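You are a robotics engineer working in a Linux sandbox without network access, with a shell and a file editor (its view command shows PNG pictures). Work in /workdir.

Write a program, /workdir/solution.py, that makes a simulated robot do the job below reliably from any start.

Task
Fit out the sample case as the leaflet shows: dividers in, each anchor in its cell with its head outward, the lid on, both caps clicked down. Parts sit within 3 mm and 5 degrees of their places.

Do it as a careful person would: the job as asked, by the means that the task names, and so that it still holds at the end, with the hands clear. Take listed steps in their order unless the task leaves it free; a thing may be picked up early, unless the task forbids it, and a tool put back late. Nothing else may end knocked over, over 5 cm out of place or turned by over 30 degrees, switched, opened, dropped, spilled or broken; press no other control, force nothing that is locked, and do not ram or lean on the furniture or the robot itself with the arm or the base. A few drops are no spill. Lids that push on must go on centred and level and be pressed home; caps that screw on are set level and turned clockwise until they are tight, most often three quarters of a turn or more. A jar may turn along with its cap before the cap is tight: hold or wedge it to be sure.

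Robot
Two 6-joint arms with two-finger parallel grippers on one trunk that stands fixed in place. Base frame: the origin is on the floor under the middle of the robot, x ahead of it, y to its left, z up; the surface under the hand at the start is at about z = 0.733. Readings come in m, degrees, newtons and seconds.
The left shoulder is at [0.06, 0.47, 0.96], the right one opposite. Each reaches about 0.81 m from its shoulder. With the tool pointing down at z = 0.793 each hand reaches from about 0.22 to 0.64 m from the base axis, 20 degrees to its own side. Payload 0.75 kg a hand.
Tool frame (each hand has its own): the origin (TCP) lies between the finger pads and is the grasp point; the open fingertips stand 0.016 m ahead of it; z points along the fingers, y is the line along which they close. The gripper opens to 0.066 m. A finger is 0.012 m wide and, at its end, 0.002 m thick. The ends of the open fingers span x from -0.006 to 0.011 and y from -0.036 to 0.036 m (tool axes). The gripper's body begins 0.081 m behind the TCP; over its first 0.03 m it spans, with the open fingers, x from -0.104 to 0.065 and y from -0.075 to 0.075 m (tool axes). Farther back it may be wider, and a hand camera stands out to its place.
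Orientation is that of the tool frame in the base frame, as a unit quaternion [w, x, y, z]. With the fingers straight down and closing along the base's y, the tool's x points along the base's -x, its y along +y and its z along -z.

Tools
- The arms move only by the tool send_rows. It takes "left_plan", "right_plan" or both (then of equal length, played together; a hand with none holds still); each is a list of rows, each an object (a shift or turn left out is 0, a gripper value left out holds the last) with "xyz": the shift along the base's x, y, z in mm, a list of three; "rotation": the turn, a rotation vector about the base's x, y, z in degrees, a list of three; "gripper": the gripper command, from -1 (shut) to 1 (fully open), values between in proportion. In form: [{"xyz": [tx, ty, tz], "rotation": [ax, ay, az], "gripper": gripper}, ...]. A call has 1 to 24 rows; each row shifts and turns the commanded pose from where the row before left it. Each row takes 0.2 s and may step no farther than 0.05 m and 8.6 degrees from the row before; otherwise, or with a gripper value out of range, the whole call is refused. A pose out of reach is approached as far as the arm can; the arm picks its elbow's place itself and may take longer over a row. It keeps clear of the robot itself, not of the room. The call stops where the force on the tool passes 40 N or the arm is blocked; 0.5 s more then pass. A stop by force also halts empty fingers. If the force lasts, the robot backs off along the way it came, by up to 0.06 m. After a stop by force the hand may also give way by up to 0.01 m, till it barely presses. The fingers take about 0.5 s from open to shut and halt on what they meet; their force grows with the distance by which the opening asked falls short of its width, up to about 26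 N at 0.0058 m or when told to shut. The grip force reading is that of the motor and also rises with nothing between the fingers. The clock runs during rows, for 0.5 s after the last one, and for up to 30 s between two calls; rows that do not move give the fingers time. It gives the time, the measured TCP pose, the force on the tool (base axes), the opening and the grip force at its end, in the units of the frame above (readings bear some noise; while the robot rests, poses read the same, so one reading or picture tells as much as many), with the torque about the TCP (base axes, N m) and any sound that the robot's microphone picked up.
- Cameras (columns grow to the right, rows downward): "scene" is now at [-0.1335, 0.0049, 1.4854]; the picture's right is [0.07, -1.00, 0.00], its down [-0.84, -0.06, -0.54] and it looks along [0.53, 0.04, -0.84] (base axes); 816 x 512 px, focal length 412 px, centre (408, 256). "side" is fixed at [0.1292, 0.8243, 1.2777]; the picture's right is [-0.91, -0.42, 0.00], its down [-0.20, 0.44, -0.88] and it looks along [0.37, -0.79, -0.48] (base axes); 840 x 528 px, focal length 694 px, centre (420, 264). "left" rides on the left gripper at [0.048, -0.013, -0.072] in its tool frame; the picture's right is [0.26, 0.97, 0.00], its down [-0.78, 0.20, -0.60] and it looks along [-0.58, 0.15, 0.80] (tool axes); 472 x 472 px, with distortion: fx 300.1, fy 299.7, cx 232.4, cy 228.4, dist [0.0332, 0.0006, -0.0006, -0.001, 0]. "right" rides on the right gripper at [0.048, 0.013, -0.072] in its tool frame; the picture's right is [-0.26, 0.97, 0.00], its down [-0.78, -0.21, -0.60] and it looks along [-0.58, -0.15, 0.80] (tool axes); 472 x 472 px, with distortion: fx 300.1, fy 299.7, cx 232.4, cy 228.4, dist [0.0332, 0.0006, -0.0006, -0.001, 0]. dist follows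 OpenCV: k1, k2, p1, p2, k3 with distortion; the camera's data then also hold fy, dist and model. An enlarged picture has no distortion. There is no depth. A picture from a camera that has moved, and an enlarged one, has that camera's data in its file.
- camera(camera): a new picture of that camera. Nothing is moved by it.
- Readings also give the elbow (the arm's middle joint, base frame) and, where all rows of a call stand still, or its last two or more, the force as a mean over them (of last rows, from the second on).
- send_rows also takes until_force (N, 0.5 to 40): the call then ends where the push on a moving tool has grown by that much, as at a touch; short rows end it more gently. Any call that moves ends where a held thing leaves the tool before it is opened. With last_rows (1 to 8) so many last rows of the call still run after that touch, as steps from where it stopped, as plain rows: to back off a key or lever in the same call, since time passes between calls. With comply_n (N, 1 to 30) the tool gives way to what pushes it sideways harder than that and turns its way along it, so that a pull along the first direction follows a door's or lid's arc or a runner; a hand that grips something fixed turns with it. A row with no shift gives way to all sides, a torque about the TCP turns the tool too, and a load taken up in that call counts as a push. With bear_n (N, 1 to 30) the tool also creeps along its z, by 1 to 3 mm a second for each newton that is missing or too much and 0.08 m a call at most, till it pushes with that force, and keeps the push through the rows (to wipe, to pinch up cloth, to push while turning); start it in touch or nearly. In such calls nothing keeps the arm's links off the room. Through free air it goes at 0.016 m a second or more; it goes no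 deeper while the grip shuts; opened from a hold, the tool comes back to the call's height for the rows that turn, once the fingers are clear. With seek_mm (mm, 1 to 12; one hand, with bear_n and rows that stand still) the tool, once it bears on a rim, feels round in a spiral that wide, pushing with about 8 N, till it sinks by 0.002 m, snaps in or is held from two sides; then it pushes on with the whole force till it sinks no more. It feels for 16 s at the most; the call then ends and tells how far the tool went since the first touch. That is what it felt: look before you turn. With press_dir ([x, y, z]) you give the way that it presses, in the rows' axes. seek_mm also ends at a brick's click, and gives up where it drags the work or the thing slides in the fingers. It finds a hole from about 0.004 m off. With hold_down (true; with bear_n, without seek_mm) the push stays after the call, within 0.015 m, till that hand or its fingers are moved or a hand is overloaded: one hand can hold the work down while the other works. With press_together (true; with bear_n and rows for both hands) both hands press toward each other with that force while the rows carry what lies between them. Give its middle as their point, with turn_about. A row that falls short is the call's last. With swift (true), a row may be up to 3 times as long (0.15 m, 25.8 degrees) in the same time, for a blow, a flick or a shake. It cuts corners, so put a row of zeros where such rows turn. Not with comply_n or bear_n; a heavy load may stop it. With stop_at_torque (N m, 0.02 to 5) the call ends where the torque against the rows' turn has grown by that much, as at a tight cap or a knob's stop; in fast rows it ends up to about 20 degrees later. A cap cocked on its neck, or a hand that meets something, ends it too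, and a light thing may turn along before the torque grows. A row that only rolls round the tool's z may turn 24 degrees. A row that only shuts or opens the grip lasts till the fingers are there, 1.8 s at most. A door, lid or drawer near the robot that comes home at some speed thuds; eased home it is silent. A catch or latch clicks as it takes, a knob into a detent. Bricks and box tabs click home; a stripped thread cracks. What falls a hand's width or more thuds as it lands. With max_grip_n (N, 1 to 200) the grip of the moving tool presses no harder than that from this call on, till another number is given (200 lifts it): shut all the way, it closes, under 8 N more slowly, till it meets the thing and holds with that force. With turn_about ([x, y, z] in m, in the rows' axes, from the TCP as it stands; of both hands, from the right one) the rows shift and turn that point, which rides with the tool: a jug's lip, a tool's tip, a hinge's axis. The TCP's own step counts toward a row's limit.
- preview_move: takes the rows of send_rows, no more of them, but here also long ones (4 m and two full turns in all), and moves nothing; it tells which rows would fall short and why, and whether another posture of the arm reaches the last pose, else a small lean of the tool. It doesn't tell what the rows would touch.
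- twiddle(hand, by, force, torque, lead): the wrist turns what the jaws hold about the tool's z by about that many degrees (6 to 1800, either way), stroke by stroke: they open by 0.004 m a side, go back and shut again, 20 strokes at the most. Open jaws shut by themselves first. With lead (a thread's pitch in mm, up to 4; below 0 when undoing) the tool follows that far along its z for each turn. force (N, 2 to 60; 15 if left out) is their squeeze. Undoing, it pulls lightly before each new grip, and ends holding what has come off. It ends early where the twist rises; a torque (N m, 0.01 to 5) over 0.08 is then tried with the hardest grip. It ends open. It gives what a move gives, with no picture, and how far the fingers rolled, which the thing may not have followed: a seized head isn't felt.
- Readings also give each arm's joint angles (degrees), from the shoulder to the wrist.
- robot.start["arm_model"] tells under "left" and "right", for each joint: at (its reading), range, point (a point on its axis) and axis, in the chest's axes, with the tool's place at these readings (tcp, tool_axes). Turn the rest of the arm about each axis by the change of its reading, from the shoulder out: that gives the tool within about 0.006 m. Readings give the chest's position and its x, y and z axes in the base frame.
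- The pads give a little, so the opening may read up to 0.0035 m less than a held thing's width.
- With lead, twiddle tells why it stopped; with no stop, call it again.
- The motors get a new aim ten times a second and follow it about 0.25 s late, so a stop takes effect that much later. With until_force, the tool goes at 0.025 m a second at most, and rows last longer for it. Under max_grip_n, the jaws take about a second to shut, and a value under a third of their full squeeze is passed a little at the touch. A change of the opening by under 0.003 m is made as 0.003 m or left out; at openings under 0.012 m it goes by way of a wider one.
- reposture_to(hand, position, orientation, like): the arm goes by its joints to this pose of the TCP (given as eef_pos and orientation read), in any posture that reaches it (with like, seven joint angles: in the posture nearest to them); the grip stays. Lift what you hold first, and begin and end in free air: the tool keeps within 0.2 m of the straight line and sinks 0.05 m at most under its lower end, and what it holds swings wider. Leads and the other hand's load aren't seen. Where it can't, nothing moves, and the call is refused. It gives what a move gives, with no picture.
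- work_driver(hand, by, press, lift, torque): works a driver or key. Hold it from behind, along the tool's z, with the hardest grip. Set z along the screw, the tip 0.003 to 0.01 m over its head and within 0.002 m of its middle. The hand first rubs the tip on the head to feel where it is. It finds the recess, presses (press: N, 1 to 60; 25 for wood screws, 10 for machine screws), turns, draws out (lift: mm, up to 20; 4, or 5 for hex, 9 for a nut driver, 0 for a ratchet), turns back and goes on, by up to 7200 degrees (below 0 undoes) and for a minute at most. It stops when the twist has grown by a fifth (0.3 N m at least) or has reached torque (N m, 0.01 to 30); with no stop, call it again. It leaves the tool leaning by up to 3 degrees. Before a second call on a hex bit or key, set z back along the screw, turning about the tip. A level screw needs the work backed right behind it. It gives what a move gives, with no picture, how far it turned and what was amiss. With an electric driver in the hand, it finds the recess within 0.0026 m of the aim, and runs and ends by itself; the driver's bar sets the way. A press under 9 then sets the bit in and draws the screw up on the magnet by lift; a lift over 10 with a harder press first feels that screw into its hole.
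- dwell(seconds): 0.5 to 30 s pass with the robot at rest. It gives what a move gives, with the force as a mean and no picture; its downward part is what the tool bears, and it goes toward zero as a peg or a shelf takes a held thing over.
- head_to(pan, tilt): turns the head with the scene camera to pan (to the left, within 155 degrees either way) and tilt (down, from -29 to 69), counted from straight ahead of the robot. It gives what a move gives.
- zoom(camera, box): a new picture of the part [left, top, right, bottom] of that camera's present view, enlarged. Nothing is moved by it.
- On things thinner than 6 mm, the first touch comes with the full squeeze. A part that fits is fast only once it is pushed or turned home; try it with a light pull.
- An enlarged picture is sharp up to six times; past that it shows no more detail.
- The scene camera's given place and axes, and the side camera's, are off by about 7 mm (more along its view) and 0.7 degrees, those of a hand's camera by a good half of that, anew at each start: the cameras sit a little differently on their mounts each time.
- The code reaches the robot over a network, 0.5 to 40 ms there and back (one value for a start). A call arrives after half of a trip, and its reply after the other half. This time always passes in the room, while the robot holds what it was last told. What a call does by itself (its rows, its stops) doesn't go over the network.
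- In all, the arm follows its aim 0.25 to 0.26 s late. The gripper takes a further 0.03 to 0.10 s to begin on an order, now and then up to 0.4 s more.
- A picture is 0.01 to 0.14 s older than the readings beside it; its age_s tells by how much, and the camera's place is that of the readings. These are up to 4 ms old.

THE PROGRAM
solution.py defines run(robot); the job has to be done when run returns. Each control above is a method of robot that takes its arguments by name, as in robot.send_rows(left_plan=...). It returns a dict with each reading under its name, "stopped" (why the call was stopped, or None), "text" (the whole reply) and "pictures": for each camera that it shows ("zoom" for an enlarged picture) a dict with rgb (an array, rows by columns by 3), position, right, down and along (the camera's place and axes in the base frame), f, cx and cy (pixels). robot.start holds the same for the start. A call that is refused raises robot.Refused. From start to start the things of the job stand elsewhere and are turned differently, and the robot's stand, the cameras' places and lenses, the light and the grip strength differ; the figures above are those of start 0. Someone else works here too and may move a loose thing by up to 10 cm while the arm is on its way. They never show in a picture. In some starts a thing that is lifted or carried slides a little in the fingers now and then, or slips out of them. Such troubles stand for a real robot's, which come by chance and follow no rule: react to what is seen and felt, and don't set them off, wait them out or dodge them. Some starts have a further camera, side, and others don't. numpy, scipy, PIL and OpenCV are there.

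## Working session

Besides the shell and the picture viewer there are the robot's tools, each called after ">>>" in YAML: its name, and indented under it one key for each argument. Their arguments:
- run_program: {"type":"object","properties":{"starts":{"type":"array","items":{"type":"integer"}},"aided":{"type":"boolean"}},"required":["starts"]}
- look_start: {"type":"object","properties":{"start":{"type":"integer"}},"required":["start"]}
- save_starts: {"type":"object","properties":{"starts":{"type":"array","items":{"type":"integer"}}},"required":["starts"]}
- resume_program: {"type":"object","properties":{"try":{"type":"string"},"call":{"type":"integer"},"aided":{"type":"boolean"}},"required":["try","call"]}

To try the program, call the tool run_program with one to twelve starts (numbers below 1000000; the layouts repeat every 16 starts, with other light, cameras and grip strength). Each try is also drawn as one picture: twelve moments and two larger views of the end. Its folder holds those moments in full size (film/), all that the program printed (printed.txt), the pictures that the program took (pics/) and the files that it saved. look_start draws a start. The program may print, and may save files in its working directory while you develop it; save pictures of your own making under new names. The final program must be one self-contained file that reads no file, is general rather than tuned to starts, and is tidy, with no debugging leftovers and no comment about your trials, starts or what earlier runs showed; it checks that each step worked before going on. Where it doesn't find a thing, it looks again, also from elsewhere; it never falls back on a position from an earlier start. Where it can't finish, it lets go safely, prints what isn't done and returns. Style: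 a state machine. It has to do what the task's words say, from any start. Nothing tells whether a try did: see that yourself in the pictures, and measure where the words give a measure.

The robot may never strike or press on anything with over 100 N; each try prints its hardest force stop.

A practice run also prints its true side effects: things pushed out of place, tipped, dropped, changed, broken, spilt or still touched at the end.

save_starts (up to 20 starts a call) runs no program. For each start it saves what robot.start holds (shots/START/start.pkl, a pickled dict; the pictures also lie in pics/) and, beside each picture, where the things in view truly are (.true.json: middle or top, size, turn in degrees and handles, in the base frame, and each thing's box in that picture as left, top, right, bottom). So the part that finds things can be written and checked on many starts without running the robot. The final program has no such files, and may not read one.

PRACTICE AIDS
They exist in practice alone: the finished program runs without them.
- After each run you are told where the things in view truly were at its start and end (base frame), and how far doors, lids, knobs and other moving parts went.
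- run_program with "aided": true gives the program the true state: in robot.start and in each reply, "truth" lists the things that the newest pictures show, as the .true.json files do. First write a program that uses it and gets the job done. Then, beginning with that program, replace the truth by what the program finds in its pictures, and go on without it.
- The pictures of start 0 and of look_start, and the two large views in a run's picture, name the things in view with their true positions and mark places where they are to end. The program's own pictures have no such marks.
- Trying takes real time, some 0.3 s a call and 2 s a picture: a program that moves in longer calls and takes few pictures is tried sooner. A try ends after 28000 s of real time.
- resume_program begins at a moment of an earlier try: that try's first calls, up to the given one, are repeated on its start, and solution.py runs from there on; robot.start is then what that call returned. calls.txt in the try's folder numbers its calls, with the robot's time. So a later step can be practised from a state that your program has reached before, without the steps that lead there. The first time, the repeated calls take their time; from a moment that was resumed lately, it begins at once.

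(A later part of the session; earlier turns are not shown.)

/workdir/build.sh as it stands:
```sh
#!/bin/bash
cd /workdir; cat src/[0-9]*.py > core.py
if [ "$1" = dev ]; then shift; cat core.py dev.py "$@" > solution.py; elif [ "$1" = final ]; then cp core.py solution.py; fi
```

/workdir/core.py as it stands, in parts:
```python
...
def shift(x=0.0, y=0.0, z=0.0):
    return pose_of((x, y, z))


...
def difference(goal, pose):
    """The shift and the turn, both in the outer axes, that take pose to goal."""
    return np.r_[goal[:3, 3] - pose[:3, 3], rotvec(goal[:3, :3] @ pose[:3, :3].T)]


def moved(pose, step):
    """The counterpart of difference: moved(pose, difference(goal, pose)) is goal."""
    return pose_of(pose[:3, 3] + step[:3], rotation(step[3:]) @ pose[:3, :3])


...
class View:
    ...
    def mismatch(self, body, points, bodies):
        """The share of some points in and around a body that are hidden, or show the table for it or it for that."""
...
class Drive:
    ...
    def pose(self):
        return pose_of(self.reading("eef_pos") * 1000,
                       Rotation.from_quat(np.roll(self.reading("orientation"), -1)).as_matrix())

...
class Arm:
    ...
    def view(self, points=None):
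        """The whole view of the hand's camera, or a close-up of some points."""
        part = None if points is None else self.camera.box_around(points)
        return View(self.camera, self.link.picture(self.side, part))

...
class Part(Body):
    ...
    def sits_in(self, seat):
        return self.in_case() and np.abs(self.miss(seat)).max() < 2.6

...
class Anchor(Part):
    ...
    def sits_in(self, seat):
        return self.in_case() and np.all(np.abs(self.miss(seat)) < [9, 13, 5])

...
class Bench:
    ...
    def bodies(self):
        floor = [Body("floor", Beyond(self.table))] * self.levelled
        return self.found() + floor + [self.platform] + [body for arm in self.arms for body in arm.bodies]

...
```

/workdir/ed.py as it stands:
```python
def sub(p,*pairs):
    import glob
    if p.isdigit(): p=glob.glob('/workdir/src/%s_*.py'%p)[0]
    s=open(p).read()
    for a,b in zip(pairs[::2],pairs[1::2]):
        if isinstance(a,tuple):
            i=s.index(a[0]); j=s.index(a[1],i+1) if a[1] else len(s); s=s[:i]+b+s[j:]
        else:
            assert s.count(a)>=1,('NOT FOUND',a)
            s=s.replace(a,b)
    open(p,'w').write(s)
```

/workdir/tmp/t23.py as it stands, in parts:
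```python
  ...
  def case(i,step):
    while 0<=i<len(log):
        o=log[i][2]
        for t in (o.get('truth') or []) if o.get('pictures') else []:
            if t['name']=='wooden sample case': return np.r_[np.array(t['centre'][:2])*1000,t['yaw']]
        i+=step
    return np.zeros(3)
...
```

```bash
cd /workdir && cat > tmp/e1.py <<'E'
from ed import sub
sub('80','''        return [seat for seat in part.seats
                if not any(type(other) is type(part) and other.sits_in(seat) for other in self.kit if other is not part)]
''','''        others = [other for other in self.kit if type(other) is type(part) and other is not part]
        return [seat for seat in part.seats if not any(other.sits_in(seat) for other in others)]
''','''"""Fits a part that is in the case. It is taken to rest at its seat's height unless it shows to be stuck higher."""''',
'''"""Fits a part in the case. It is taken to rest at its seat's height unless it shows to be stuck higher."""''',
'''"""Fits a part that is not found yet from some poses. Gives the best share of its outline seen, and that pose."""''',
'''"""Fits a missing part from some poses. Gives the best share of its outline seen, and that pose."""''',
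'''                scores[row, column] = (share > anchor.proof) * (share - view.mismatch(anchor, Anchor.HEAD, self.bodies()))
''','''                mismatch = view.mismatch(anchor, Anchor.HEAD, self.bodies())
                scores[row, column] = (share > anchor.proof) * (share - mismatch)
''')
sub('85','''                way = [shift(y=swerve * np.sin(t * np.pi))
                       @ moved(start, difference(goal, start) * np.repeat([t, t ** lag], 3)) for t in np.arange(11) / 10]
''','''                way = [shift(y=swerve * np.sin(t * np.pi))
                       @ moved(start, difference(goal, start) * np.repeat([t, t ** lag], 3))
                       for t in np.linspace(0, 1, 11)]
''')
E
PYTHONPATH=. ./py tmp/e1.py; ./build.sh; timeout 560 ./py tmp/t19.py "range(16)" 2>&1 | grep -c "FAIL\|NO"; sed -n 20,80p mock.py
```

```text
0
            s.A[side]['hand'].pose=s.A[side]['true'].forward(d.joints())[0]
    def read(s,stopped=None,text=''):
        r=dict(time=s.t,stopped=stopped,text=text,pictures={})
        for k,a in s.A.items():
            P=a['d'].chain.forward(a['q'])[0]; w=wrist_of(P); sh=a['d'].chain.shoulder
            r.update({k+'_eef_pos':P[:3,3]/1000,k+'_orientation':np.roll(Rotation.from_matrix(P[:3,:3]).as_quat(),1),k+'_joint angles':np.insert(a['q']/DEG,2,0),k+'_finger_gap':a['gap']/1000,k+'_finger_force':20,k+'_force':np.zeros(3),k+'_elbow':((w+sh)/2+UP*np.sqrt(max(0,303**2-norm(w-sh)**2/4)))/1000})
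        return r
    def head_to(s,**k): return s.read()
    def dwell(s,seconds): s.t+=seconds; return s.read()
    def release(s,a):
        p=a['held']; a['held']=None; W=p.world(); c=s.b.case; L=inverse(c.world())@W; flat=shift(*W[:2,3])@turn(z=yaw_of(W))
        if p is c: p.place(flat); return
        seat=min(p.seats,key=lambda t:norm(difference(t,L)/spread(1,1,3,9,9,9 if not isinstance(p,Cap) else 1e5)))
        if norm((seat-L)[:2,3])<4.5:
            p.parent=c; p.pose=shift(*(L-seat)[:2,3])@seat if isinstance(p,Anchor) else seat
        else: p.place(flat@(p.lies[0] if not isinstance(p,Divider) else shift(z=1.5)@turn(x=np.pi/2)))
    def send_rows(s,left_plan=None,right_plan=None,**o):
        for side,rows in (('left',left_plan),('right',right_plan)):
            a=s.A[side]; d=a['d']; assert rows is None or 1<=len(rows)<=24
            for r in rows or []:
                st=np.r_[r.get('xyz',[0,0,0]),np.array(r.get('rotation',[0,0,0]))*DEG]; assert norm(st[:3])<=50 and norm(st[3:])<=8.6*DEG and abs(r.get('gripper',0))<=1; s.t+=.2
                if st.any():
                    a['cmd']=moved(a['cmd'],st); qc=d.chain.solve(a['cmd'])
                    if d.chain.stretch(a['cmd'])>606 or np.any(qc<d.chain.limits[:,0]) or np.any(qc>d.chain.limits[:,1]):
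                        print('MOCK reach',side,qc/DEG,d.chain.stretch(a['cmd'])); a['cmd']=d.command_for(a['q']); return s.read(text='out of reach')
                    qc=2*qc-d.chain.refine(d.command_for(qc),qc); a['q']=np.clip(a['q'],qc-d.FRICTION,qc+d.FRICTION); a['hand'].pose=a['true'].forward(a['q'])[0]
                    pts=np.vstack([apply(a['hand'].pose@shift(y=k*a['gap']/2),FW[k]) for k in (-1,1)]+[apply(a['hand'].pose,PW)])
                    for b in s.b.parts+s.extra[:1]+[x['hand'] for x in s.A.values() if x is not a]:
                        if b is not a['held'] and b.shape.distance(apply(inverse(b.world()),pts),1)<-1.2 and getattr(s,'hit',0)!=(b,int(s.t/10)): s.hit=(b,int(s.t/10)); print('MOCK hit',side,b.name)
                    if s.on_move and s.on_move(s,a): return s.read('the held thing left the tool')
                if 'gripper' in r:
                    w=33*(r['gripper']+1)
                    if a['held'] and w>a['gap']: s.release(a)
                    if not a['held'] and w<a['gap']:
                        ys=np.arange(-a['gap']/2,a['gap']/2,.5); line=apply(a['hand'].pose,[[5.4,y,13] for y in ys])
                        for b in s.b.parts:
                            if b.shape.distance(apply(inverse(b.world()),line),1)<0:
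                                ins=np.array([b.shape.distance(apply(inverse(b.world()),[p]),1)<0 for p in line]); b.place(b.world(),a['hand']); b.pose=shift(y=-ys[ins].mean())@b.pose; a['held']=b; a['gap']=ins.sum()*.5-.5; break
                    if not a['held']: a['gap']=w
        s.t+=.5; return s.read()
    def zoom(s,camera,box):
        F=s.full if camera=='scene' else s.start['pictures'][camera]; h,w=s.start['pictures'][camera]['rgb'].shape[:2]; k=w/(box[2]-box[0]); o=dict(F,f=F['f']*k,cx=(F['cx']-box[0])*k,cy=(F['cy']-box[1])*k); pose=s.cam
        B=s.b.parts+s.extra
        for side,a in s.A.items():
            B=B+[Body('f',FS[k],shift(y=k*a['gap']/2),a['hand']) for k in (-1,1)]+[a['hand']]*(side!=camera)
            if side==camera:
                G=a['d'].chain.forward(a['q'])[0]@a['m']; o.update(position=G[:3,3]/1000,right=G[:3,0],down=G[:3,1],along=G[:3,2]); pose=a['hand'].pose@a['mt']
        v=View.__new__(View); v.camera=Frame(pose); v.f=o['f']; v.centre=np.array([o['cx'],o['cy']])-.5
        rays=v.rays(np.dstack(np.indices((h,w))[::-1]).reshape(-1,2)).reshape(h,w,3); R=rays@pose[:3,:3].T; X=pose[:3,3]-R*pose[2,3]/np.minimum(R[...,2:],-1e-3)
        col=np.where(grown(s.table,8)[cells_of(X)]+((X[...,0]<280)&(abs(X[...,1])<550)&(X[...,0]>190))>0,TABLE,UNKNOWN); dep=np.full((h,w),np.inf)
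        for b in B:
            l=inverse(b.world())@pose; px=v.project(apply(b.world(),b.shape.points)); x0,y0=np.clip(px.min(0),0,[w,h]).astype(int); x1,y1=np.clip(px.max(0)+2,0,[w,h]).astype(int)
            if x1>x0 and y1>y0:
                d,c=[q.reshape(y1-y0,x1-x0) for q in b.shape.hit(l[:3,3],rays[y0:y1,x0:x1].reshape(-1,3)@l[:3,:3].T)]; m=d<dep[y0:y1,x0:x1]; dep[y0:y1,x0:x1][m]=d[m]; col[y0:y1,x0:x1][m]=c[m]
        t=np.vstack([PALETTE[:,:3],PALETTE[BLACK,:3]])+[-.1,-.1,np.log(130)]; e=np.exp(np.c_[t[:,0],0*t[:,0],t[:,1]]); rgb=e/e.mean(1,keepdims=True)*np.exp(t[:,2:])-8
        o['rgb']=np.uint8(np.clip(cv2.GaussianBlur(rgb.astype(np.float32)[col],(0,0),.7),0,255))
        T=[dict(name={'case':'wooden sample case','cross divider':'red cross divider'}.get(p.name,'white long divider' if 'long' in p.name else p.name),centre=(p.middle()+UP*s.z0)/1000,yaw=yaw_of(p.world())/DEG,foot_top_z=[s.z0/1000,0]) for p in [s.b.case]+s.b.dividers+s.b.anchors]
        return dict(pictures={'zoom':o},text='',truth=T)
FS={k:finger_shape(k,BLACK) for k in (-1,1)}; FW={k:FS[k].wireframe(6) for k in FS}; PW=palm_shape().wireframe(15)
if __name__=='__main__':
    import solution
```

```bash
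cd /workdir && ./build.sh dev tmp/common.py; rm -rf tmp/src_057; cp -r src tmp/src_057
```

```text
(no output)
```

>>> run_program:
  starts: [167,169,171,172,173,174,175,176,177,178,179,180]
  aided: true

```text
start 167: the program ran to its end; ended at 1878 s after 1356 calls; force stops 0; side effects: none; picture: runs/057_start167/film.png
truly, at the start (base frame, m): wooden sample case middle [0.551, -0.008, 0.747], turned 84.0 degrees; red cross divider middle [0.251, -0.327, 0.746], turned -100.0 degrees; white long divider middle [0.276, -0.332, 0.746], turned -100.0 degrees; white long divider middle [0.302, -0.337, 0.746], turned -100.0 degrees; white long divider middle [0.327, -0.341, 0.746], turned -100.0 degrees; white long divider middle [0.353, -0.346, 0.746], turned -100.0 degrees; gold countersunk anchor middle [0.556, 0.351, 0.732], turned 73.0 degrees; gold stud anchor middle [0.403, 0.199, 0.732], turned 84.0 degrees; gold dome anchor middle [0.672, 0.346, 0.733], turned -112.0 degrees; gold hook anchor middle [0.458, 0.212, 0.733], turned 86.0 degrees; gold eye anchor middle [0.33, 0.272, 0.733], turned 107.0 degrees; silver countersunk anchor middle [0.434, 0.336, 0.732], turned -113.0 degrees; silver stud anchor middle [0.644, 0.21, 0.732], turned 63.0 degrees; silver dome anchor middle [0.326, 0.153, 0.733], turned -73.0 degrees; silver hook anchor middle [0.568, 0.205, 0.733], turned -86.0 degrees; silver eye anchor middle [0.497, 0.359, 0.733], turned 80.0 degrees
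truly, at the end (base frame, m): wooden sample case middle [0.362, 0.046, 0.747], turned 95.0 degrees; red cross divider middle [0.362, 0.046, 0.743], turned 5.0 degrees; white long divider middle [0.308, 0.041, 0.743], turned 95.0 degrees; white long divider middle [0.344, 0.045, 0.743], turned -85.0 degrees; white long divider middle [0.379, 0.048, 0.743], turned -85.0 degrees; white long divider middle [0.416, 0.052, 0.743], turned -85.0 degrees; gold countersunk anchor middle [0.438, -0.003, 0.738], turned -51.0 degrees; gold stud anchor middle [0.401, -0.005, 0.739], turned -59.0 degrees; gold dome anchor middle [0.366, -0.007, 0.739], turned -167.0 degrees; gold hook anchor middle [0.33, -0.012, 0.739], turned -175.0 degrees; gold eye anchor middle [0.296, -0.015, 0.74], turned -128.0 degrees; silver countersunk anchor middle [0.427, 0.111, 0.738], turned -84.0 degrees; silver stud anchor middle [0.392, 0.104, 0.739], turned 179.0 degrees; silver dome anchor middle [0.356, 0.102, 0.739], turned 69.0 degrees; silver hook anchor middle [0.321, 0.099, 0.739], turned 5.0 degrees; silver eye anchor middle [0.285, 0.095, 0.74], turned 89.0 degrees

start 169: the program ran to its end; ended at 1664 s after 1181 calls; force stops 0; side effects: none; picture: runs/057_start169/film.png
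truly, at the start (base frame, m): wooden sample case middle [0.464, 0.019, 0.747], turned -87.0 degrees; red cross divider middle [0.295, -0.313, 0.745], turned -91.0 degrees; white long divider middle [0.321, -0.313, 0.745], turned -91.0 degrees; white long divider middle [0.347, -0.314, 0.745], turned -91.0 degrees; white long divider middle [0.373, -0.314, 0.745], turned -91.0 degrees; white long divider middle [0.399, -0.314, 0.745], turned -91.0 degrees; gold countersunk anchor middle [0.588, 0.348, 0.731], turned 99.0 degrees; gold stud anchor middle [0.342, 0.225, 0.732], turned 96.0 degrees; gold dome anchor middle [0.655, 0.364, 0.732], turned -95.0 degrees; gold hook anchor middle [0.416, 0.243, 0.733], turned 97.0 degrees; gold eye anchor middle [0.339, 0.366, 0.733], turned 91.0 degrees; silver countersunk anchor middle [0.229, 0.305, 0.731], turned -90.0 degrees; silver stud anchor middle [0.6, 0.221, 0.732], turned 114.0 degrees; silver dome anchor middle [0.291, 0.202, 0.732], turned -81.0 degrees; silver hook anchor middle [0.472, 0.228, 0.733], turned -85.0 degrees; silver eye anchor middle [0.518, 0.294, 0.733], turned 97.0 degrees
truly, at the end (base frame, m): wooden sample case middle [0.348, 0.027, 0.747], turned -87.0 degrees; red cross divider middle [0.348, 0.027, 0.742], turned 3.0 degrees; white long divider middle [0.294, 0.024, 0.742], turned -87.0 degrees; white long divider middle [0.33, 0.025, 0.742], turned -87.0 degrees; white long divider middle [0.366, 0.027, 0.742], turned -87.0 degrees; white long divider middle [0.402, 0.03, 0.742], turned -87.0 degrees; gold countersunk anchor middle [0.273, 0.078, 0.738], turned 82.0 degrees; gold stud anchor middle [0.309, 0.08, 0.738], turned 93.0 degrees; gold dome anchor middle [0.345,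 0.081, 0.739], turned 12.0 degrees; gold hook anchor middle [0.381, 0.084, 0.739], turned 3.0 degrees; gold eye anchor middle [0.417, 0.085, 0.739], turned 110.0 degrees; silver countersunk anchor middle [0.279, -0.032, 0.738], turned -2.0 degrees; silver stud anchor middle [0.315, -0.03, 0.738], turned -3.0 degrees; silver dome anchor middle [0.351, -0.028, 0.739], turned -89.0 degrees; silver hook anchor middle [0.386, -0.027, 0.739], turned -177.0 degrees; silver eye anchor middle [0.422, -0.026, 0.739], turned -88.0 degrees

start 171: the program ran to its end; ended at 1541 s after 1103 calls; force stops 0; side effects: none; picture: runs/057_start171/film.png
truly, at the start (base frame, m): wooden sample case middle [0.547, -0.031, 0.753], turned -91.0 degrees; red cross divider middle [0.345, -0.312, 0.751], turned -93.0 degrees; white long divider middle [0.371, -0.313, 0.751], turned -93.0 degrees; white long divider middle [0.397, -0.314, 0.751], turned -93.0 degrees; white long divider middle [0.423, -0.315, 0.751], turned -93.0 degrees; white long divider middle [0.449, -0.317, 0.751], turned -93.0 degrees; gold countersunk anchor middle [0.617, 0.301, 0.737], turned 89.0 degrees; gold stud anchor middle [0.479, 0.179, 0.738], turned 88.0 degrees; gold dome anchor middle [0.716, 0.284, 0.738], turned -96.0 degrees; gold hook anchor middle [0.547, 0.181, 0.739], turned 79.0 degrees; gold eye anchor middle [0.395, 0.332, 0.739], turned 88.0 degrees; silver countersunk anchor middle [0.477, 0.316, 0.737], turned -97.0 degrees; silver stud anchor middle [0.66, 0.188, 0.738], turned 97.0 degrees; silver dome anchor middle [0.403, 0.133, 0.738], turned -104.0 degrees; silver hook anchor middle [0.599, 0.173, 0.739], turned -93.0 degrees; silver eye anchor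 middle [0.552, 0.312, 0.739], turned 103.0 degrees
truly, at the end (base frame, m): wooden sample case middle [0.375, 0.042, 0.753], turned -89.0 degrees; red cross divider middle [0.375, 0.041, 0.748], turned -179.0 degrees; white long divider middle [0.321, 0.041, 0.748], turned -89.0 degrees; white long divider middle [0.357, 0.041, 0.748], turned -89.0 degrees; white long divider middle [0.393, 0.041, 0.748], turned -89.0 degrees; white long divider middle [0.429, 0.042, 0.748], turned -89.0 degrees; gold countersunk anchor middle [0.304, 0.095, 0.744], turned 155.0 degrees; gold stud anchor middle [0.338, 0.097, 0.744], turned 90.0 degrees; gold dome anchor middle [0.374, 0.097, 0.745], turned 8.0 degrees; gold hook anchor middle [0.411, 0.098, 0.745], turned 1.0 degrees; gold eye anchor middle [0.446, 0.099, 0.745], turned 133.0 degrees; silver countersunk anchor middle [0.304, -0.015, 0.743], turned -89.0 degrees; silver stud anchor middle [0.339, -0.015, 0.744], turned -4.0 degrees; silver dome anchor middle [0.377, -0.015, 0.745], turned -135.0 degrees; silver hook anchor middle [0.412, -0.013, 0.745], turned -179.0 degrees; silver eye anchor middle [0.449, -0.013, 0.745], turned -88.0 degrees

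start 172: the program ran to its end; ended at 1619 s after 1174 calls; force stops 0; side effects: none; picture: runs/057_start172/film.png
truly, at the start (base frame, m): wooden sample case middle [0.446, -0.032, 0.757], turned -92.0 degrees; red cross divider middle [0.282, -0.378, 0.756], turned -90.0 degrees; white long divider middle [0.308, -0.378, 0.756], turned -90.0 degrees; white long divider middle [0.334, -0.377, 0.756], turned -90.0 degrees; white long divider middle [0.36, -0.377, 0.756], turned -90.0 degrees; white long divider middle [0.386, -0.377, 0.756], turned -90.0 degrees; gold countersunk anchor middle [0.478, 0.313, 0.742], turned 92.0 degrees; gold stud anchor middle [0.319, 0.189, 0.742], turned 97.0 degrees; gold dome anchor middle [0.534, 0.353, 0.742], turned -102.0 degrees; gold hook anchor middle [0.392, 0.178, 0.743], turned 75.0 degrees; gold eye anchor middle [0.298, 0.319, 0.743], turned 99.0 degrees; silver countersunk anchor middle [0.377, 0.337, 0.742], turned -83.0 degrees; silver stud anchor middle [0.544, 0.231, 0.742], turned 94.0 degrees; silver dome anchor middle [0.251, 0.121, 0.742], turned -89.0 degrees; silver hook anchor middle [0.498, 0.196, 0.743], turned -86.0 degrees; silver eye anchor middle [0.423, 0.314, 0.743], turned 92.0 degrees
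truly, at the end (base frame, m): wooden sample case middle [0.338, 0.041, 0.757], turned -93.0 degrees; red cross divider middle [0.338, 0.041, 0.753], turned -3.0 degrees; white long divider middle [0.284, 0.043, 0.753], turned -93.0 degrees; white long divider middle [0.32, 0.042, 0.753], turned -93.0 degrees; white long divider middle [0.355, 0.04, 0.753], turned -93.0 degrees; white long divider middle [0.392, 0.039, 0.753], turned -93.0 degrees; gold countersunk anchor middle [0.269, 0.1, 0.748], turned 132.0 degrees; gold stud anchor middle [0.304, 0.099, 0.749], turned 88.0 degrees; gold dome anchor middle [0.34, 0.096, 0.749], turned 84.0 degrees; gold hook anchor middle [0.376, 0.095, 0.749], turned -3.0 degrees; gold eye anchor middle [0.411, 0.095, 0.75], turned 50.0 degrees; silver countersunk anchor middle [0.264, -0.012, 0.748], turned -93.0 degrees; silver stud anchor middle [0.299, -0.012, 0.749], turned -83.0 degrees; silver dome anchor middle [0.335, -0.014, 0.749], turned -88.0 degrees; silver hook anchor middle [0.371, -0.016, 0.749], turned 177.0 degrees; silver eye anchor middle [0.407, -0.018, 0.75], turned -101.0 degrees

start 173: the program ran to its end; ended at 2561 s after 1684 calls; force stops 0; side effects: none; picture: runs/057_start173/film.png
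truly, at the start (base frame, m): wooden sample case middle [0.598, 0.027, 0.765], turned -80.0 degrees; red cross divider middle [0.375, -0.292, 0.763], turned -87.0 degrees; white long divider middle [0.401, -0.29, 0.763], turned -87.0 degrees; white long divider middle [0.427, -0.289, 0.763], turned -87.0 degrees; white long divider middle [0.453, -0.288, 0.763], turned -87.0 degrees; white long divider middle [0.479, -0.287, 0.763], turned -87.0 degrees; gold countersunk anchor middle [0.584, 0.389, 0.749], turned 93.0 degrees; gold stud anchor middle [0.47, 0.274, 0.75], turned 91.0 degrees; gold dome anchor middle [0.701, 0.324, 0.75], turned -69.0 degrees; gold hook anchor middle [0.524, 0.27, 0.751], turned 96.0 degrees; gold eye anchor middle [0.386, 0.396, 0.751], turned 111.0 degrees; silver countersunk anchor middle [0.444, 0.391, 0.749], turned -89.0 degrees; silver stud anchor middle [0.625, 0.266, 0.75], turned 89.0 degrees; silver dome anchor middle [0.408, 0.208, 0.75], turned -77.0 degrees; silver hook anchor middle [0.573, 0.252, 0.751], turned -89.0 degrees; silver eye anchor middle [0.517, 0.396, 0.751], turned 81.0 degrees
truly, at the end (base frame, m): wooden sample case middle [0.385, 0.035, 0.765], turned -89.0 degrees; red cross divider middle [0.385, 0.035, 0.76], turned -179.0 degrees; white long divider middle [0.331, 0.034, 0.76], turned -89.0 degrees; white long divider middle [0.368, 0.035, 0.76], turned -89.0 degrees; white long divider middle [0.404, 0.035, 0.76], turned -89.0 degrees; white long divider middle [0.439, 0.036, 0.76], turned -89.0 degrees; gold countersunk anchor middle [0.313, 0.09, 0.756], turned 89.0 degrees; gold stud anchor middle [0.349, 0.088, 0.756], turned 91.0 degrees; gold dome anchor middle [0.385, 0.09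, 0.756], turned 6.0 degrees; gold hook anchor middle [0.419, 0.09, 0.757], turned 0.0 degrees; gold eye anchor middle [0.454, 0.092, 0.757], turned 167.0 degrees; silver countersunk anchor middle [0.314, -0.025, 0.756], turned 6.0 degrees; silver stud anchor middle [0.35, -0.024, 0.756], turned 9.0 degrees; silver dome anchor middle [0.387, -0.019, 0.756], turned 3.0 degrees; silver hook anchor middle [0.424, -0.021, 0.756], turned -172.0 degrees; silver eye anchor middle [0.459, -0.022, 0.757], turned -14.0 degrees

start 174: the program ran to its end; ended at 1607 s after 1149 calls; force stops 0; side effects: none; picture: runs/057_start174/film.png
truly, at the start (base frame, m): wooden sample case middle [0.452, 0.015, 0.748], turned -94.0 degrees; red cross divider middle [0.27, -0.268, 0.746], turned -91.0 degrees; white long divider middle [0.296, -0.268, 0.746], turned -91.0 degrees; white long divider middle [0.322, -0.268, 0.746], turned -91.0 degrees; white long divider middle [0.348, -0.269, 0.746], turned -91.0 degrees; white long divider middle [0.374, -0.269, 0.746], turned -91.0 degrees; gold countersunk anchor middle [0.52, 0.416, 0.733], turned 81.0 degrees; gold stud anchor middle [0.372, 0.239, 0.733], turned 90.0 degrees; gold dome anchor middle [0.605, 0.364, 0.733], turned -126.0 degrees; gold hook anchor middle [0.445, 0.233, 0.734], turned 76.0 degrees; gold eye anchor middle [0.313, 0.277, 0.734], turned 105.0 degrees; silver countersunk anchor middle [0.374, 0.384, 0.733], turned -93.0 degrees; silver stud anchor middle [0.617, 0.124, 0.733], turned 90.0 degrees; silver dome anchor middle [0.287, 0.124, 0.733], turned -106.0 degrees; silver hook anchor middle [0.516, 0.295, 0.734], turned -75.0 degrees; silver eye anchor middle [0.44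, 0.39, 0.734], turned 92.0 degrees
truly, at the end (base frame, m): wooden sample case middle [0.348, 0.036, 0.748], turned -93.0 degrees; red cross divider middle [0.348, 0.036, 0.743], turned -3.0 degrees; white long divider middle [0.293, 0.039, 0.743], turned -93.0 degrees; white long divider middle [0.33, 0.037, 0.743], turned -93.0 degrees; white long divider middle [0.365, 0.035, 0.743], turned -93.0 degrees; white long divider middle [0.402, 0.033, 0.743], turned -93.0 degrees; gold countersunk anchor middle [0.279, 0.095, 0.739], turned 96.0 degrees; gold stud anchor middle [0.316, 0.092, 0.739], turned 87.0 degrees; gold dome anchor middle [0.351, 0.091, 0.74], turned 116.0 degrees; gold hook anchor middle [0.386, 0.09, 0.74], turned -3.0 degrees; gold eye anchor middle [0.423, 0.087, 0.741], turned 112.0 degrees; silver countersunk anchor middle [0.273, -0.015, 0.739], turned -133.0 degrees; silver stud anchor middle [0.309, -0.017, 0.739], turned -9.0 degrees; silver dome anchor middle [0.344, -0.02, 0.74], turned -101.0 degrees; silver hook anchor middle [0.38, -0.021, 0.74], turned 177.0 degrees; silver eye anchor middle [0.417, -0.024, 0.741], turned -129.0 degrees

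start 175: the program ran to its end; ended at 2456 s after 1646 calls; force stops 0; side effects: none; picture: runs/057_start175/film.png
truly, at the start (base frame, m): wooden sample case middle [0.478, 0.074, 0.753], turned 5.0 degrees; red cross divider middle [0.339, -0.258, 0.751], turned -55.0 degrees; white long divider middle [0.36, -0.243, 0.751], turned -55.0 degrees; white long divider middle [0.382, -0.228, 0.751], turned -55.0 degrees; white long divider middle [0.403, -0.213, 0.751], turned -55.0 degrees; white long divider middle [0.424, -0.198, 0.751], turned -55.0 degrees; gold countersunk anchor middle [0.48, 0.434, 0.738], turned 88.0 degrees; gold stud anchor middle [0.378, 0.315, 0.738], turned 102.0 degrees; gold dome anchor middle [0.639, 0.351, 0.738], turned -108.0 degrees; gold hook anchor middle [0.441, 0.252, 0.739], turned 94.0 degrees; gold eye anchor middle [0.254, 0.412, 0.739], turned 94.0 degrees; silver countersunk anchor middle [0.364, 0.441, 0.738], turned -96.0 degrees; silver stud anchor middle [0.56, 0.259, 0.738], turned 93.0 degrees; silver dome anchor middle [0.316, 0.293, 0.738], turned -72.0 degrees; silver hook anchor middle [0.487, 0.264, 0.739], turned -84.0 degrees; silver eye anchor middle [0.426, 0.438, 0.739], turned 99.0 degrees
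truly, at the end (base frame, m): wooden sample case middle [0.358, 0.043, 0.753], turned 26.0 degrees; red cross divider middle [0.358, 0.043, 0.748], turned -64.0 degrees; white long divider middle [0.382, -0.006, 0.748], turned 26.0 degrees; white long divider middle [0.366, 0.027, 0.748], turned 26.0 degrees; white long divider middle [0.35, 0.059, 0.748], turned 26.0 degrees; white long divider middle [0.334, 0.091, 0.748], turned 26.0 degrees; gold countersunk anchor middle [0.34, -0.047, 0.744], turned 153.0 degrees; gold stud anchor middle [0.324, -0.014, 0.744], turned -173.0 degrees; gold dome anchor middle [0.311, 0.017, 0.745], turned -174.0 degrees; gold hook anchor middle [0.292, 0.052, 0.745], turned 115.0 degrees; gold eye anchor middle [0.277, 0.083, 0.746], turned -172.0 degrees; silver countersunk anchor middle [0.438, 0.003, 0.744], turned -34.0 degrees; silver stud anchor middle [0.423, 0.035, 0.744], turned 45.0 degrees; silver dome anchor middle [0.408, 0.067, 0.745], turned 32.0 degrees; silver hook anchor middle [0.392, 0.098, 0.745], turned -64.0 degrees; silver eye anchor middle [0.377, 0.131, 0.746], turned 43.0 degrees

start 176: the program ran to its end; ended at 1842 s after 1349 calls; force stops 0; side effects: none; picture: runs/057_start176/film.png
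truly, at the start (base frame, m): wooden sample case middle [0.49, -0.068, 0.746], turned -92.0 degrees; red cross divider middle [0.301, -0.331, 0.745], turned -108.0 degrees; white long divider middle [0.326, -0.339, 0.745], turned -108.0 degrees; white long divider middle [0.35, -0.347, 0.745], turned -108.0 degrees; white long divider middle [0.375, -0.355, 0.745], turned -108.0 degrees; white long divider middle [0.4, -0.363, 0.745], turned -108.0 degrees; gold countersunk anchor middle [0.51, 0.314, 0.731], turned 81.0 degrees; gold stud anchor middle [0.335, 0.171, 0.731], turned 117.0 degrees; gold dome anchor middle [0.705, 0.206, 0.732], turned -52.0 degrees; gold hook anchor middle [0.431, 0.142, 0.732], turned 107.0 degrees; gold eye anchor middle [0.298, 0.288, 0.732], turned 82.0 degrees; silver countersunk anchor middle [0.401, 0.326, 0.731], turned -91.0 degrees; silver stud anchor middle [0.6, 0.149, 0.731], turned 95.0 degrees; silver dome anchor middle [0.299, 0.05, 0.732], turned -111.0 degrees; silver hook anchor middle [0.503, 0.166, 0.732], turned -87.0 degrees; silver eye anchor middle [0.45, 0.301, 0.732], turned 87.0 degrees
truly, at the end (base frame, m): wooden sample case middle [0.348, 0.045, 0.746], turned -91.0 degrees; red cross divider middle [0.348, 0.045, 0.742], turned -2.0 degrees; white long divider middle [0.294, 0.047, 0.742], turned -91.0 degrees; white long divider middle [0.33, 0.046, 0.742], turned -91.0 degrees; white long divider middle [0.366, 0.045, 0.742], turned -91.0 degrees; white long divider middle [0.402, 0.043, 0.742], turned -91.0 degrees; gold countersunk anchor middle [0.277, 0.102, 0.737], turned 41.0 degrees; gold stud anchor middle [0.312, 0.1, 0.738], turned 19.0 degrees; gold dome anchor middle [0.347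, 0.099, 0.738], turned 1.0 degrees; gold hook anchor middle [0.385, 0.099, 0.738], turned -2.0 degrees; gold eye anchor middle [0.422, 0.098, 0.739], turned 135.0 degrees; silver countersunk anchor middle [0.275, -0.009, 0.737], turned -91.0 degrees; silver stud anchor middle [0.311, -0.011, 0.738], turned -8.0 degrees; silver dome anchor middle [0.346, -0.01, 0.738], turned -92.0 degrees; silver hook anchor middle [0.382, -0.012, 0.738], turned 179.0 degrees; silver eye anchor middle [0.418, -0.013, 0.739], turned -75.0 degrees

start 177: the program ran to its end; ended at 1754 s after 1265 calls; force stops 1, the hardest at 40 N; side effects: none; picture: runs/057_start177/film.png
truly, at the start (base frame, m): wooden sample case middle [0.553, 0.057, 0.749], turned -91.0 degrees; red cross divider middle [0.339, -0.237, 0.748], turned -105.0 degrees; white long divider middle [0.365, -0.244, 0.748], turned -105.0 degrees; white long divider middle [0.39, -0.251, 0.748], turned -105.0 degrees; white long divider middle [0.415, -0.258, 0.748], turned -105.0 degrees; white long divider middle [0.44, -0.264, 0.748], turned -105.0 degrees; gold countersunk anchor middle [0.544, 0.451, 0.734], turned 94.0 degrees; gold stud anchor middle [0.404, 0.188, 0.734], turned 90.0 degrees; gold dome anchor middle [0.692, 0.425, 0.735], turned -109.0 degrees; gold hook anchor middle [0.481, 0.267, 0.735], turned 96.0 degrees; gold eye anchor middle [0.342, 0.422, 0.735], turned 122.0 degrees; silver countersunk anchor middle [0.422, 0.405, 0.734], turned -94.0 degrees; silver stud anchor middle [0.638, 0.288, 0.734], turned 106.0 degrees; silver dome anchor middle [0.341, 0.236, 0.735], turned -73.0 degrees; silver hook anchor middle [0.572, 0.309, 0.735], turned -93.0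 degrees; silver eye anchor middle [0.486, 0.453, 0.735], turned 106.0 degrees
truly, at the end (base frame, m): wooden sample case middle [0.348, 0.029, 0.749], turned -91.0 degrees; red cross divider middle [0.348, 0.029, 0.745], turned 179.0 degrees; white long divider middle [0.294, 0.03, 0.745], turned -91.0 degrees; white long divider middle [0.33, 0.029, 0.745], turned -91.0 degrees; white long divider middle [0.366, 0.029, 0.745], turned -91.0 degrees; white long divider middle [0.402, 0.028, 0.745], turned -91.0 degrees; gold countersunk anchor middle [0.277, 0.085, 0.74], turned 88.0 degrees; gold stud anchor middle [0.313, 0.084, 0.741], turned 111.0 degrees; gold dome anchor middle [0.35, 0.083, 0.741], turned 7.0 degrees; gold hook anchor middle [0.385, 0.084, 0.741], turned 0.0 degrees; gold eye anchor middle [0.421, 0.084, 0.742], turned 118.0 degrees; silver countersunk anchor middle [0.276, -0.026, 0.74], turned -90.0 degrees; silver stud anchor middle [0.311, -0.026, 0.741], turned -7.0 degrees; silver dome anchor middle [0.347, -0.027, 0.741], turned -115.0 degrees; silver hook anchor middle [0.383, -0.026, 0.741], turned 180.0 degrees; silver eye anchor middle [0.418, -0.028, 0.742], turned -41.0 degrees

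start 178: the program ran to its end; ended at 1825 s after 1339 calls; force stops 0; side effects: none; picture: runs/057_start178/film.png
truly, at the start (base frame, m): wooden sample case middle [0.572, -0.121, 0.756], turned 11.0 degrees; red cross divider middle [0.324, -0.388, 0.755], turned -104.0 degrees; white long divider middle [0.349, -0.394, 0.755], turned -104.0 degrees; white long divider middle [0.374, -0.4, 0.755], turned -104.0 degrees; white long divider middle [0.4, -0.407, 0.755], turned -104.0 degrees; white long divider middle [0.425, -0.413, 0.755], turned -104.0 degrees; gold countersunk anchor middle [0.71, 0.149, 0.741], turned 82.0 degrees; gold stud anchor middle [0.467, 0.099, 0.741], turned 77.0 degrees; gold dome anchor middle [0.622, 0.296, 0.741], turned -80.0 degrees; gold hook anchor middle [0.537, 0.13, 0.742], turned 73.0 degrees; gold eye anchor middle [0.38, 0.29, 0.742], turned 79.0 degrees; silver countersunk anchor middle [0.476, 0.295, 0.741], turned -95.0 degrees; silver stud anchor middle [0.651, 0.12, 0.741], turned 91.0 degrees; silver dome anchor middle [0.394, 0.144, 0.741], turned -107.0 degrees; silver hook anchor middle [0.602, 0.132, 0.742], turned -97.0 degrees; silver eye anchor middle [0.53, 0.279, 0.742], turned 68.0 degrees
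truly, at the end (base frame, m): wooden sample case middle [0.37, 0.043, 0.756], turned 85.0 degrees; red cross divider middle [0.37, 0.043, 0.752], turned -5.0 degrees; white long divider middle [0.317, 0.048, 0.752], turned -95.0 degrees; white long divider middle [0.352, 0.044, 0.752], turned -95.0 degrees; white long divider middle [0.388, 0.041, 0.752], turned -95.0 degrees; white long divider middle [0.424, 0.039, 0.752], turned -95.0 degrees; gold countersunk anchor middle [0.437, -0.019, 0.747], turned -9.0 degrees; gold stud anchor middle [0.4, -0.015, 0.748], turned -95.0 degrees; gold dome anchor middle [0.364, -0.011, 0.748], turned -96.0 degrees; gold hook anchor middle [0.33, -0.009, 0.748], turned 175.0 degrees; gold eye anchor middle [0.294, -0.006, 0.749], turned -116.0 degrees; silver countersunk anchor middle [0.446, 0.092, 0.747], turned 85.0 degrees; silver stud anchor middle [0.41, 0.095, 0.748], turned 169.0 degrees; silver dome anchor middle [0.372, 0.098, 0.748], turned 2.0 degrees; silver hook anchor middle [0.339, 0.101, 0.748], turned -5.0 degrees; silver eye anchor middle [0.304, 0.104, 0.749], turned 119.0 degrees

start 179: the program ran to its end; ended at 1928 s after 1418 calls; force stops 0; side effects: none; picture: runs/057_start179/film.png
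truly, at the start (base frame, m): wooden sample case middle [0.529, -0.036, 0.764], turned -91.0 degrees; red cross divider middle [0.327, -0.387, 0.762], turned -67.0 degrees; white long divider middle [0.351, -0.377, 0.762], turned -67.0 degrees; white long divider middle [0.375, -0.366, 0.762], turned -67.0 degrees; white long divider middle [0.399, -0.356, 0.762], turned -67.0 degrees; white long divider middle [0.423, -0.346, 0.762], turned -67.0 degrees; gold countersunk anchor middle [0.501, 0.344, 0.749], turned 91.0 degrees; gold stud anchor middle [0.378, 0.142, 0.749], turned 68.0 degrees; gold dome anchor middle [0.646, 0.213, 0.749], turned -100.0 degrees; gold hook anchor middle [0.442, 0.227, 0.75], turned 95.0 degrees; gold eye anchor middle [0.323, 0.352, 0.75], turned 92.0 degrees; silver countersunk anchor middle [0.374, 0.327, 0.749], turned -79.0 degrees; silver stud anchor middle [0.59, 0.207, 0.749], turned 94.0 degrees; silver dome anchor middle [0.297, 0.166, 0.749], turned -90.0 degrees; silver hook anchor middle [0.529, 0.227, 0.75], turned -76.0 degrees; silver eye anchor middle [0.433, 0.346, 0.75], turned 102.0 degrees
truly, at the end (base frame, m): wooden sample case middle [0.359, 0.034, 0.764], turned -90.0 degrees; red cross divider middle [0.359, 0.034, 0.759], turned 0.0 degrees; white long divider middle [0.305, 0.033, 0.759], turned -90.0 degrees; white long divider middle [0.34, 0.034, 0.759], turned -90.0 degrees; white long divider middle [0.376, 0.034, 0.759], turned -90.0 degrees; white long divider middle [0.413, 0.034, 0.759], turned -90.0 degrees; gold countersunk anchor middle [0.286, 0.088, 0.755], turned 77.0 degrees; gold stud anchor middle [0.323, 0.089, 0.755], turned 131.0 degrees; gold dome anchor middle [0.359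, 0.087, 0.756], turned 8.0 degrees; gold hook anchor middle [0.395, 0.089, 0.756], turned 1.0 degrees; gold eye anchor middle [0.43, 0.09, 0.757], turned 122.0 degrees; silver countersunk anchor middle [0.287, -0.023, 0.755], turned -90.0 degrees; silver stud anchor middle [0.323, -0.022, 0.755], turned -55.0 degrees; silver dome anchor middle [0.36, -0.022, 0.756], turned -146.0 degrees; silver hook anchor middle [0.394, -0.021, 0.756], turned 179.0 degrees; silver eye anchor middle [0.429, -0.021, 0.756], turned -91.0 degrees

start 180: the program ran to its end; ended at 1780 s after 1252 calls; force stops 0; side effects: none; picture: runs/057_start180/film.png
truly, at the start (base frame, m): wooden sample case middle [0.548, -0.027, 0.752], turned 100.0 degrees; red cross divider middle [0.389, -0.324, 0.751], turned -96.0 degrees; white long divider middle [0.415, -0.327, 0.751], turned -96.0 degrees; white long divider middle [0.441, -0.33, 0.751], turned -96.0 degrees; white long divider middle [0.467, -0.332, 0.751], turned -96.0 degrees; white long divider middle [0.493, -0.335, 0.751], turned -96.0 degrees; gold countersunk anchor middle [0.573, 0.355, 0.737], turned 80.0 degrees; gold stud anchor middle [0.47, 0.222, 0.737], turned 98.0 degrees; gold dome anchor middle [0.739, 0.365, 0.737], turned -124.0 degrees; gold hook anchor middle [0.523, 0.196, 0.738], turned 90.0 degrees; gold eye anchor middle [0.352, 0.313, 0.738], turned 88.0 degrees; silver countersunk anchor middle [0.448, 0.385, 0.737], turned -98.0 degrees; silver stud anchor middle [0.666, 0.197, 0.737], turned 95.0 degrees; silver dome anchor middle [0.377, 0.14, 0.737], turned -85.0 degrees; silver hook anchor middle [0.588, 0.203, 0.738], turned -103.0 degrees; silver eye anchor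 middle [0.5, 0.374, 0.738], turned 90.0 degrees
truly, at the end (base frame, m): wooden sample case middle [0.372, 0.028, 0.752], turned 90.0 degrees; red cross divider middle [0.372, 0.028, 0.748], turned 180.0 degrees; white long divider middle [0.318, 0.029, 0.748], turned -90.0 degrees; white long divider middle [0.355, 0.028, 0.748], turned -90.0 degrees; white long divider middle [0.39, 0.028, 0.748], turned -90.0 degrees; white long divider middle [0.427, 0.028, 0.748], turned -90.0 degrees; gold countersunk anchor middle [0.443, -0.028, 0.743], turned -49.0 degrees; gold stud anchor middle [0.408, -0.027, 0.744], turned -83.0 degrees; gold dome anchor middle [0.373, -0.027, 0.744], turned -176.0 degrees; gold hook anchor middle [0.336, -0.026, 0.744], turned 179.0 degrees; gold eye anchor middle [0.301, -0.027, 0.745], turned -94.0 degrees; silver countersunk anchor middle [0.445, 0.083, 0.743], turned -6.0 degrees; silver stud anchor middle [0.409, 0.084, 0.744], turned 174.0 degrees; silver dome anchor middle [0.373, 0.084, 0.744], turned 84.0 degrees; silver hook anchor middle [0.337, 0.084, 0.744], turned 0.0 degrees; silver eye anchor middle [0.299, 0.085, 0.745], turned 32.0 degrees
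```

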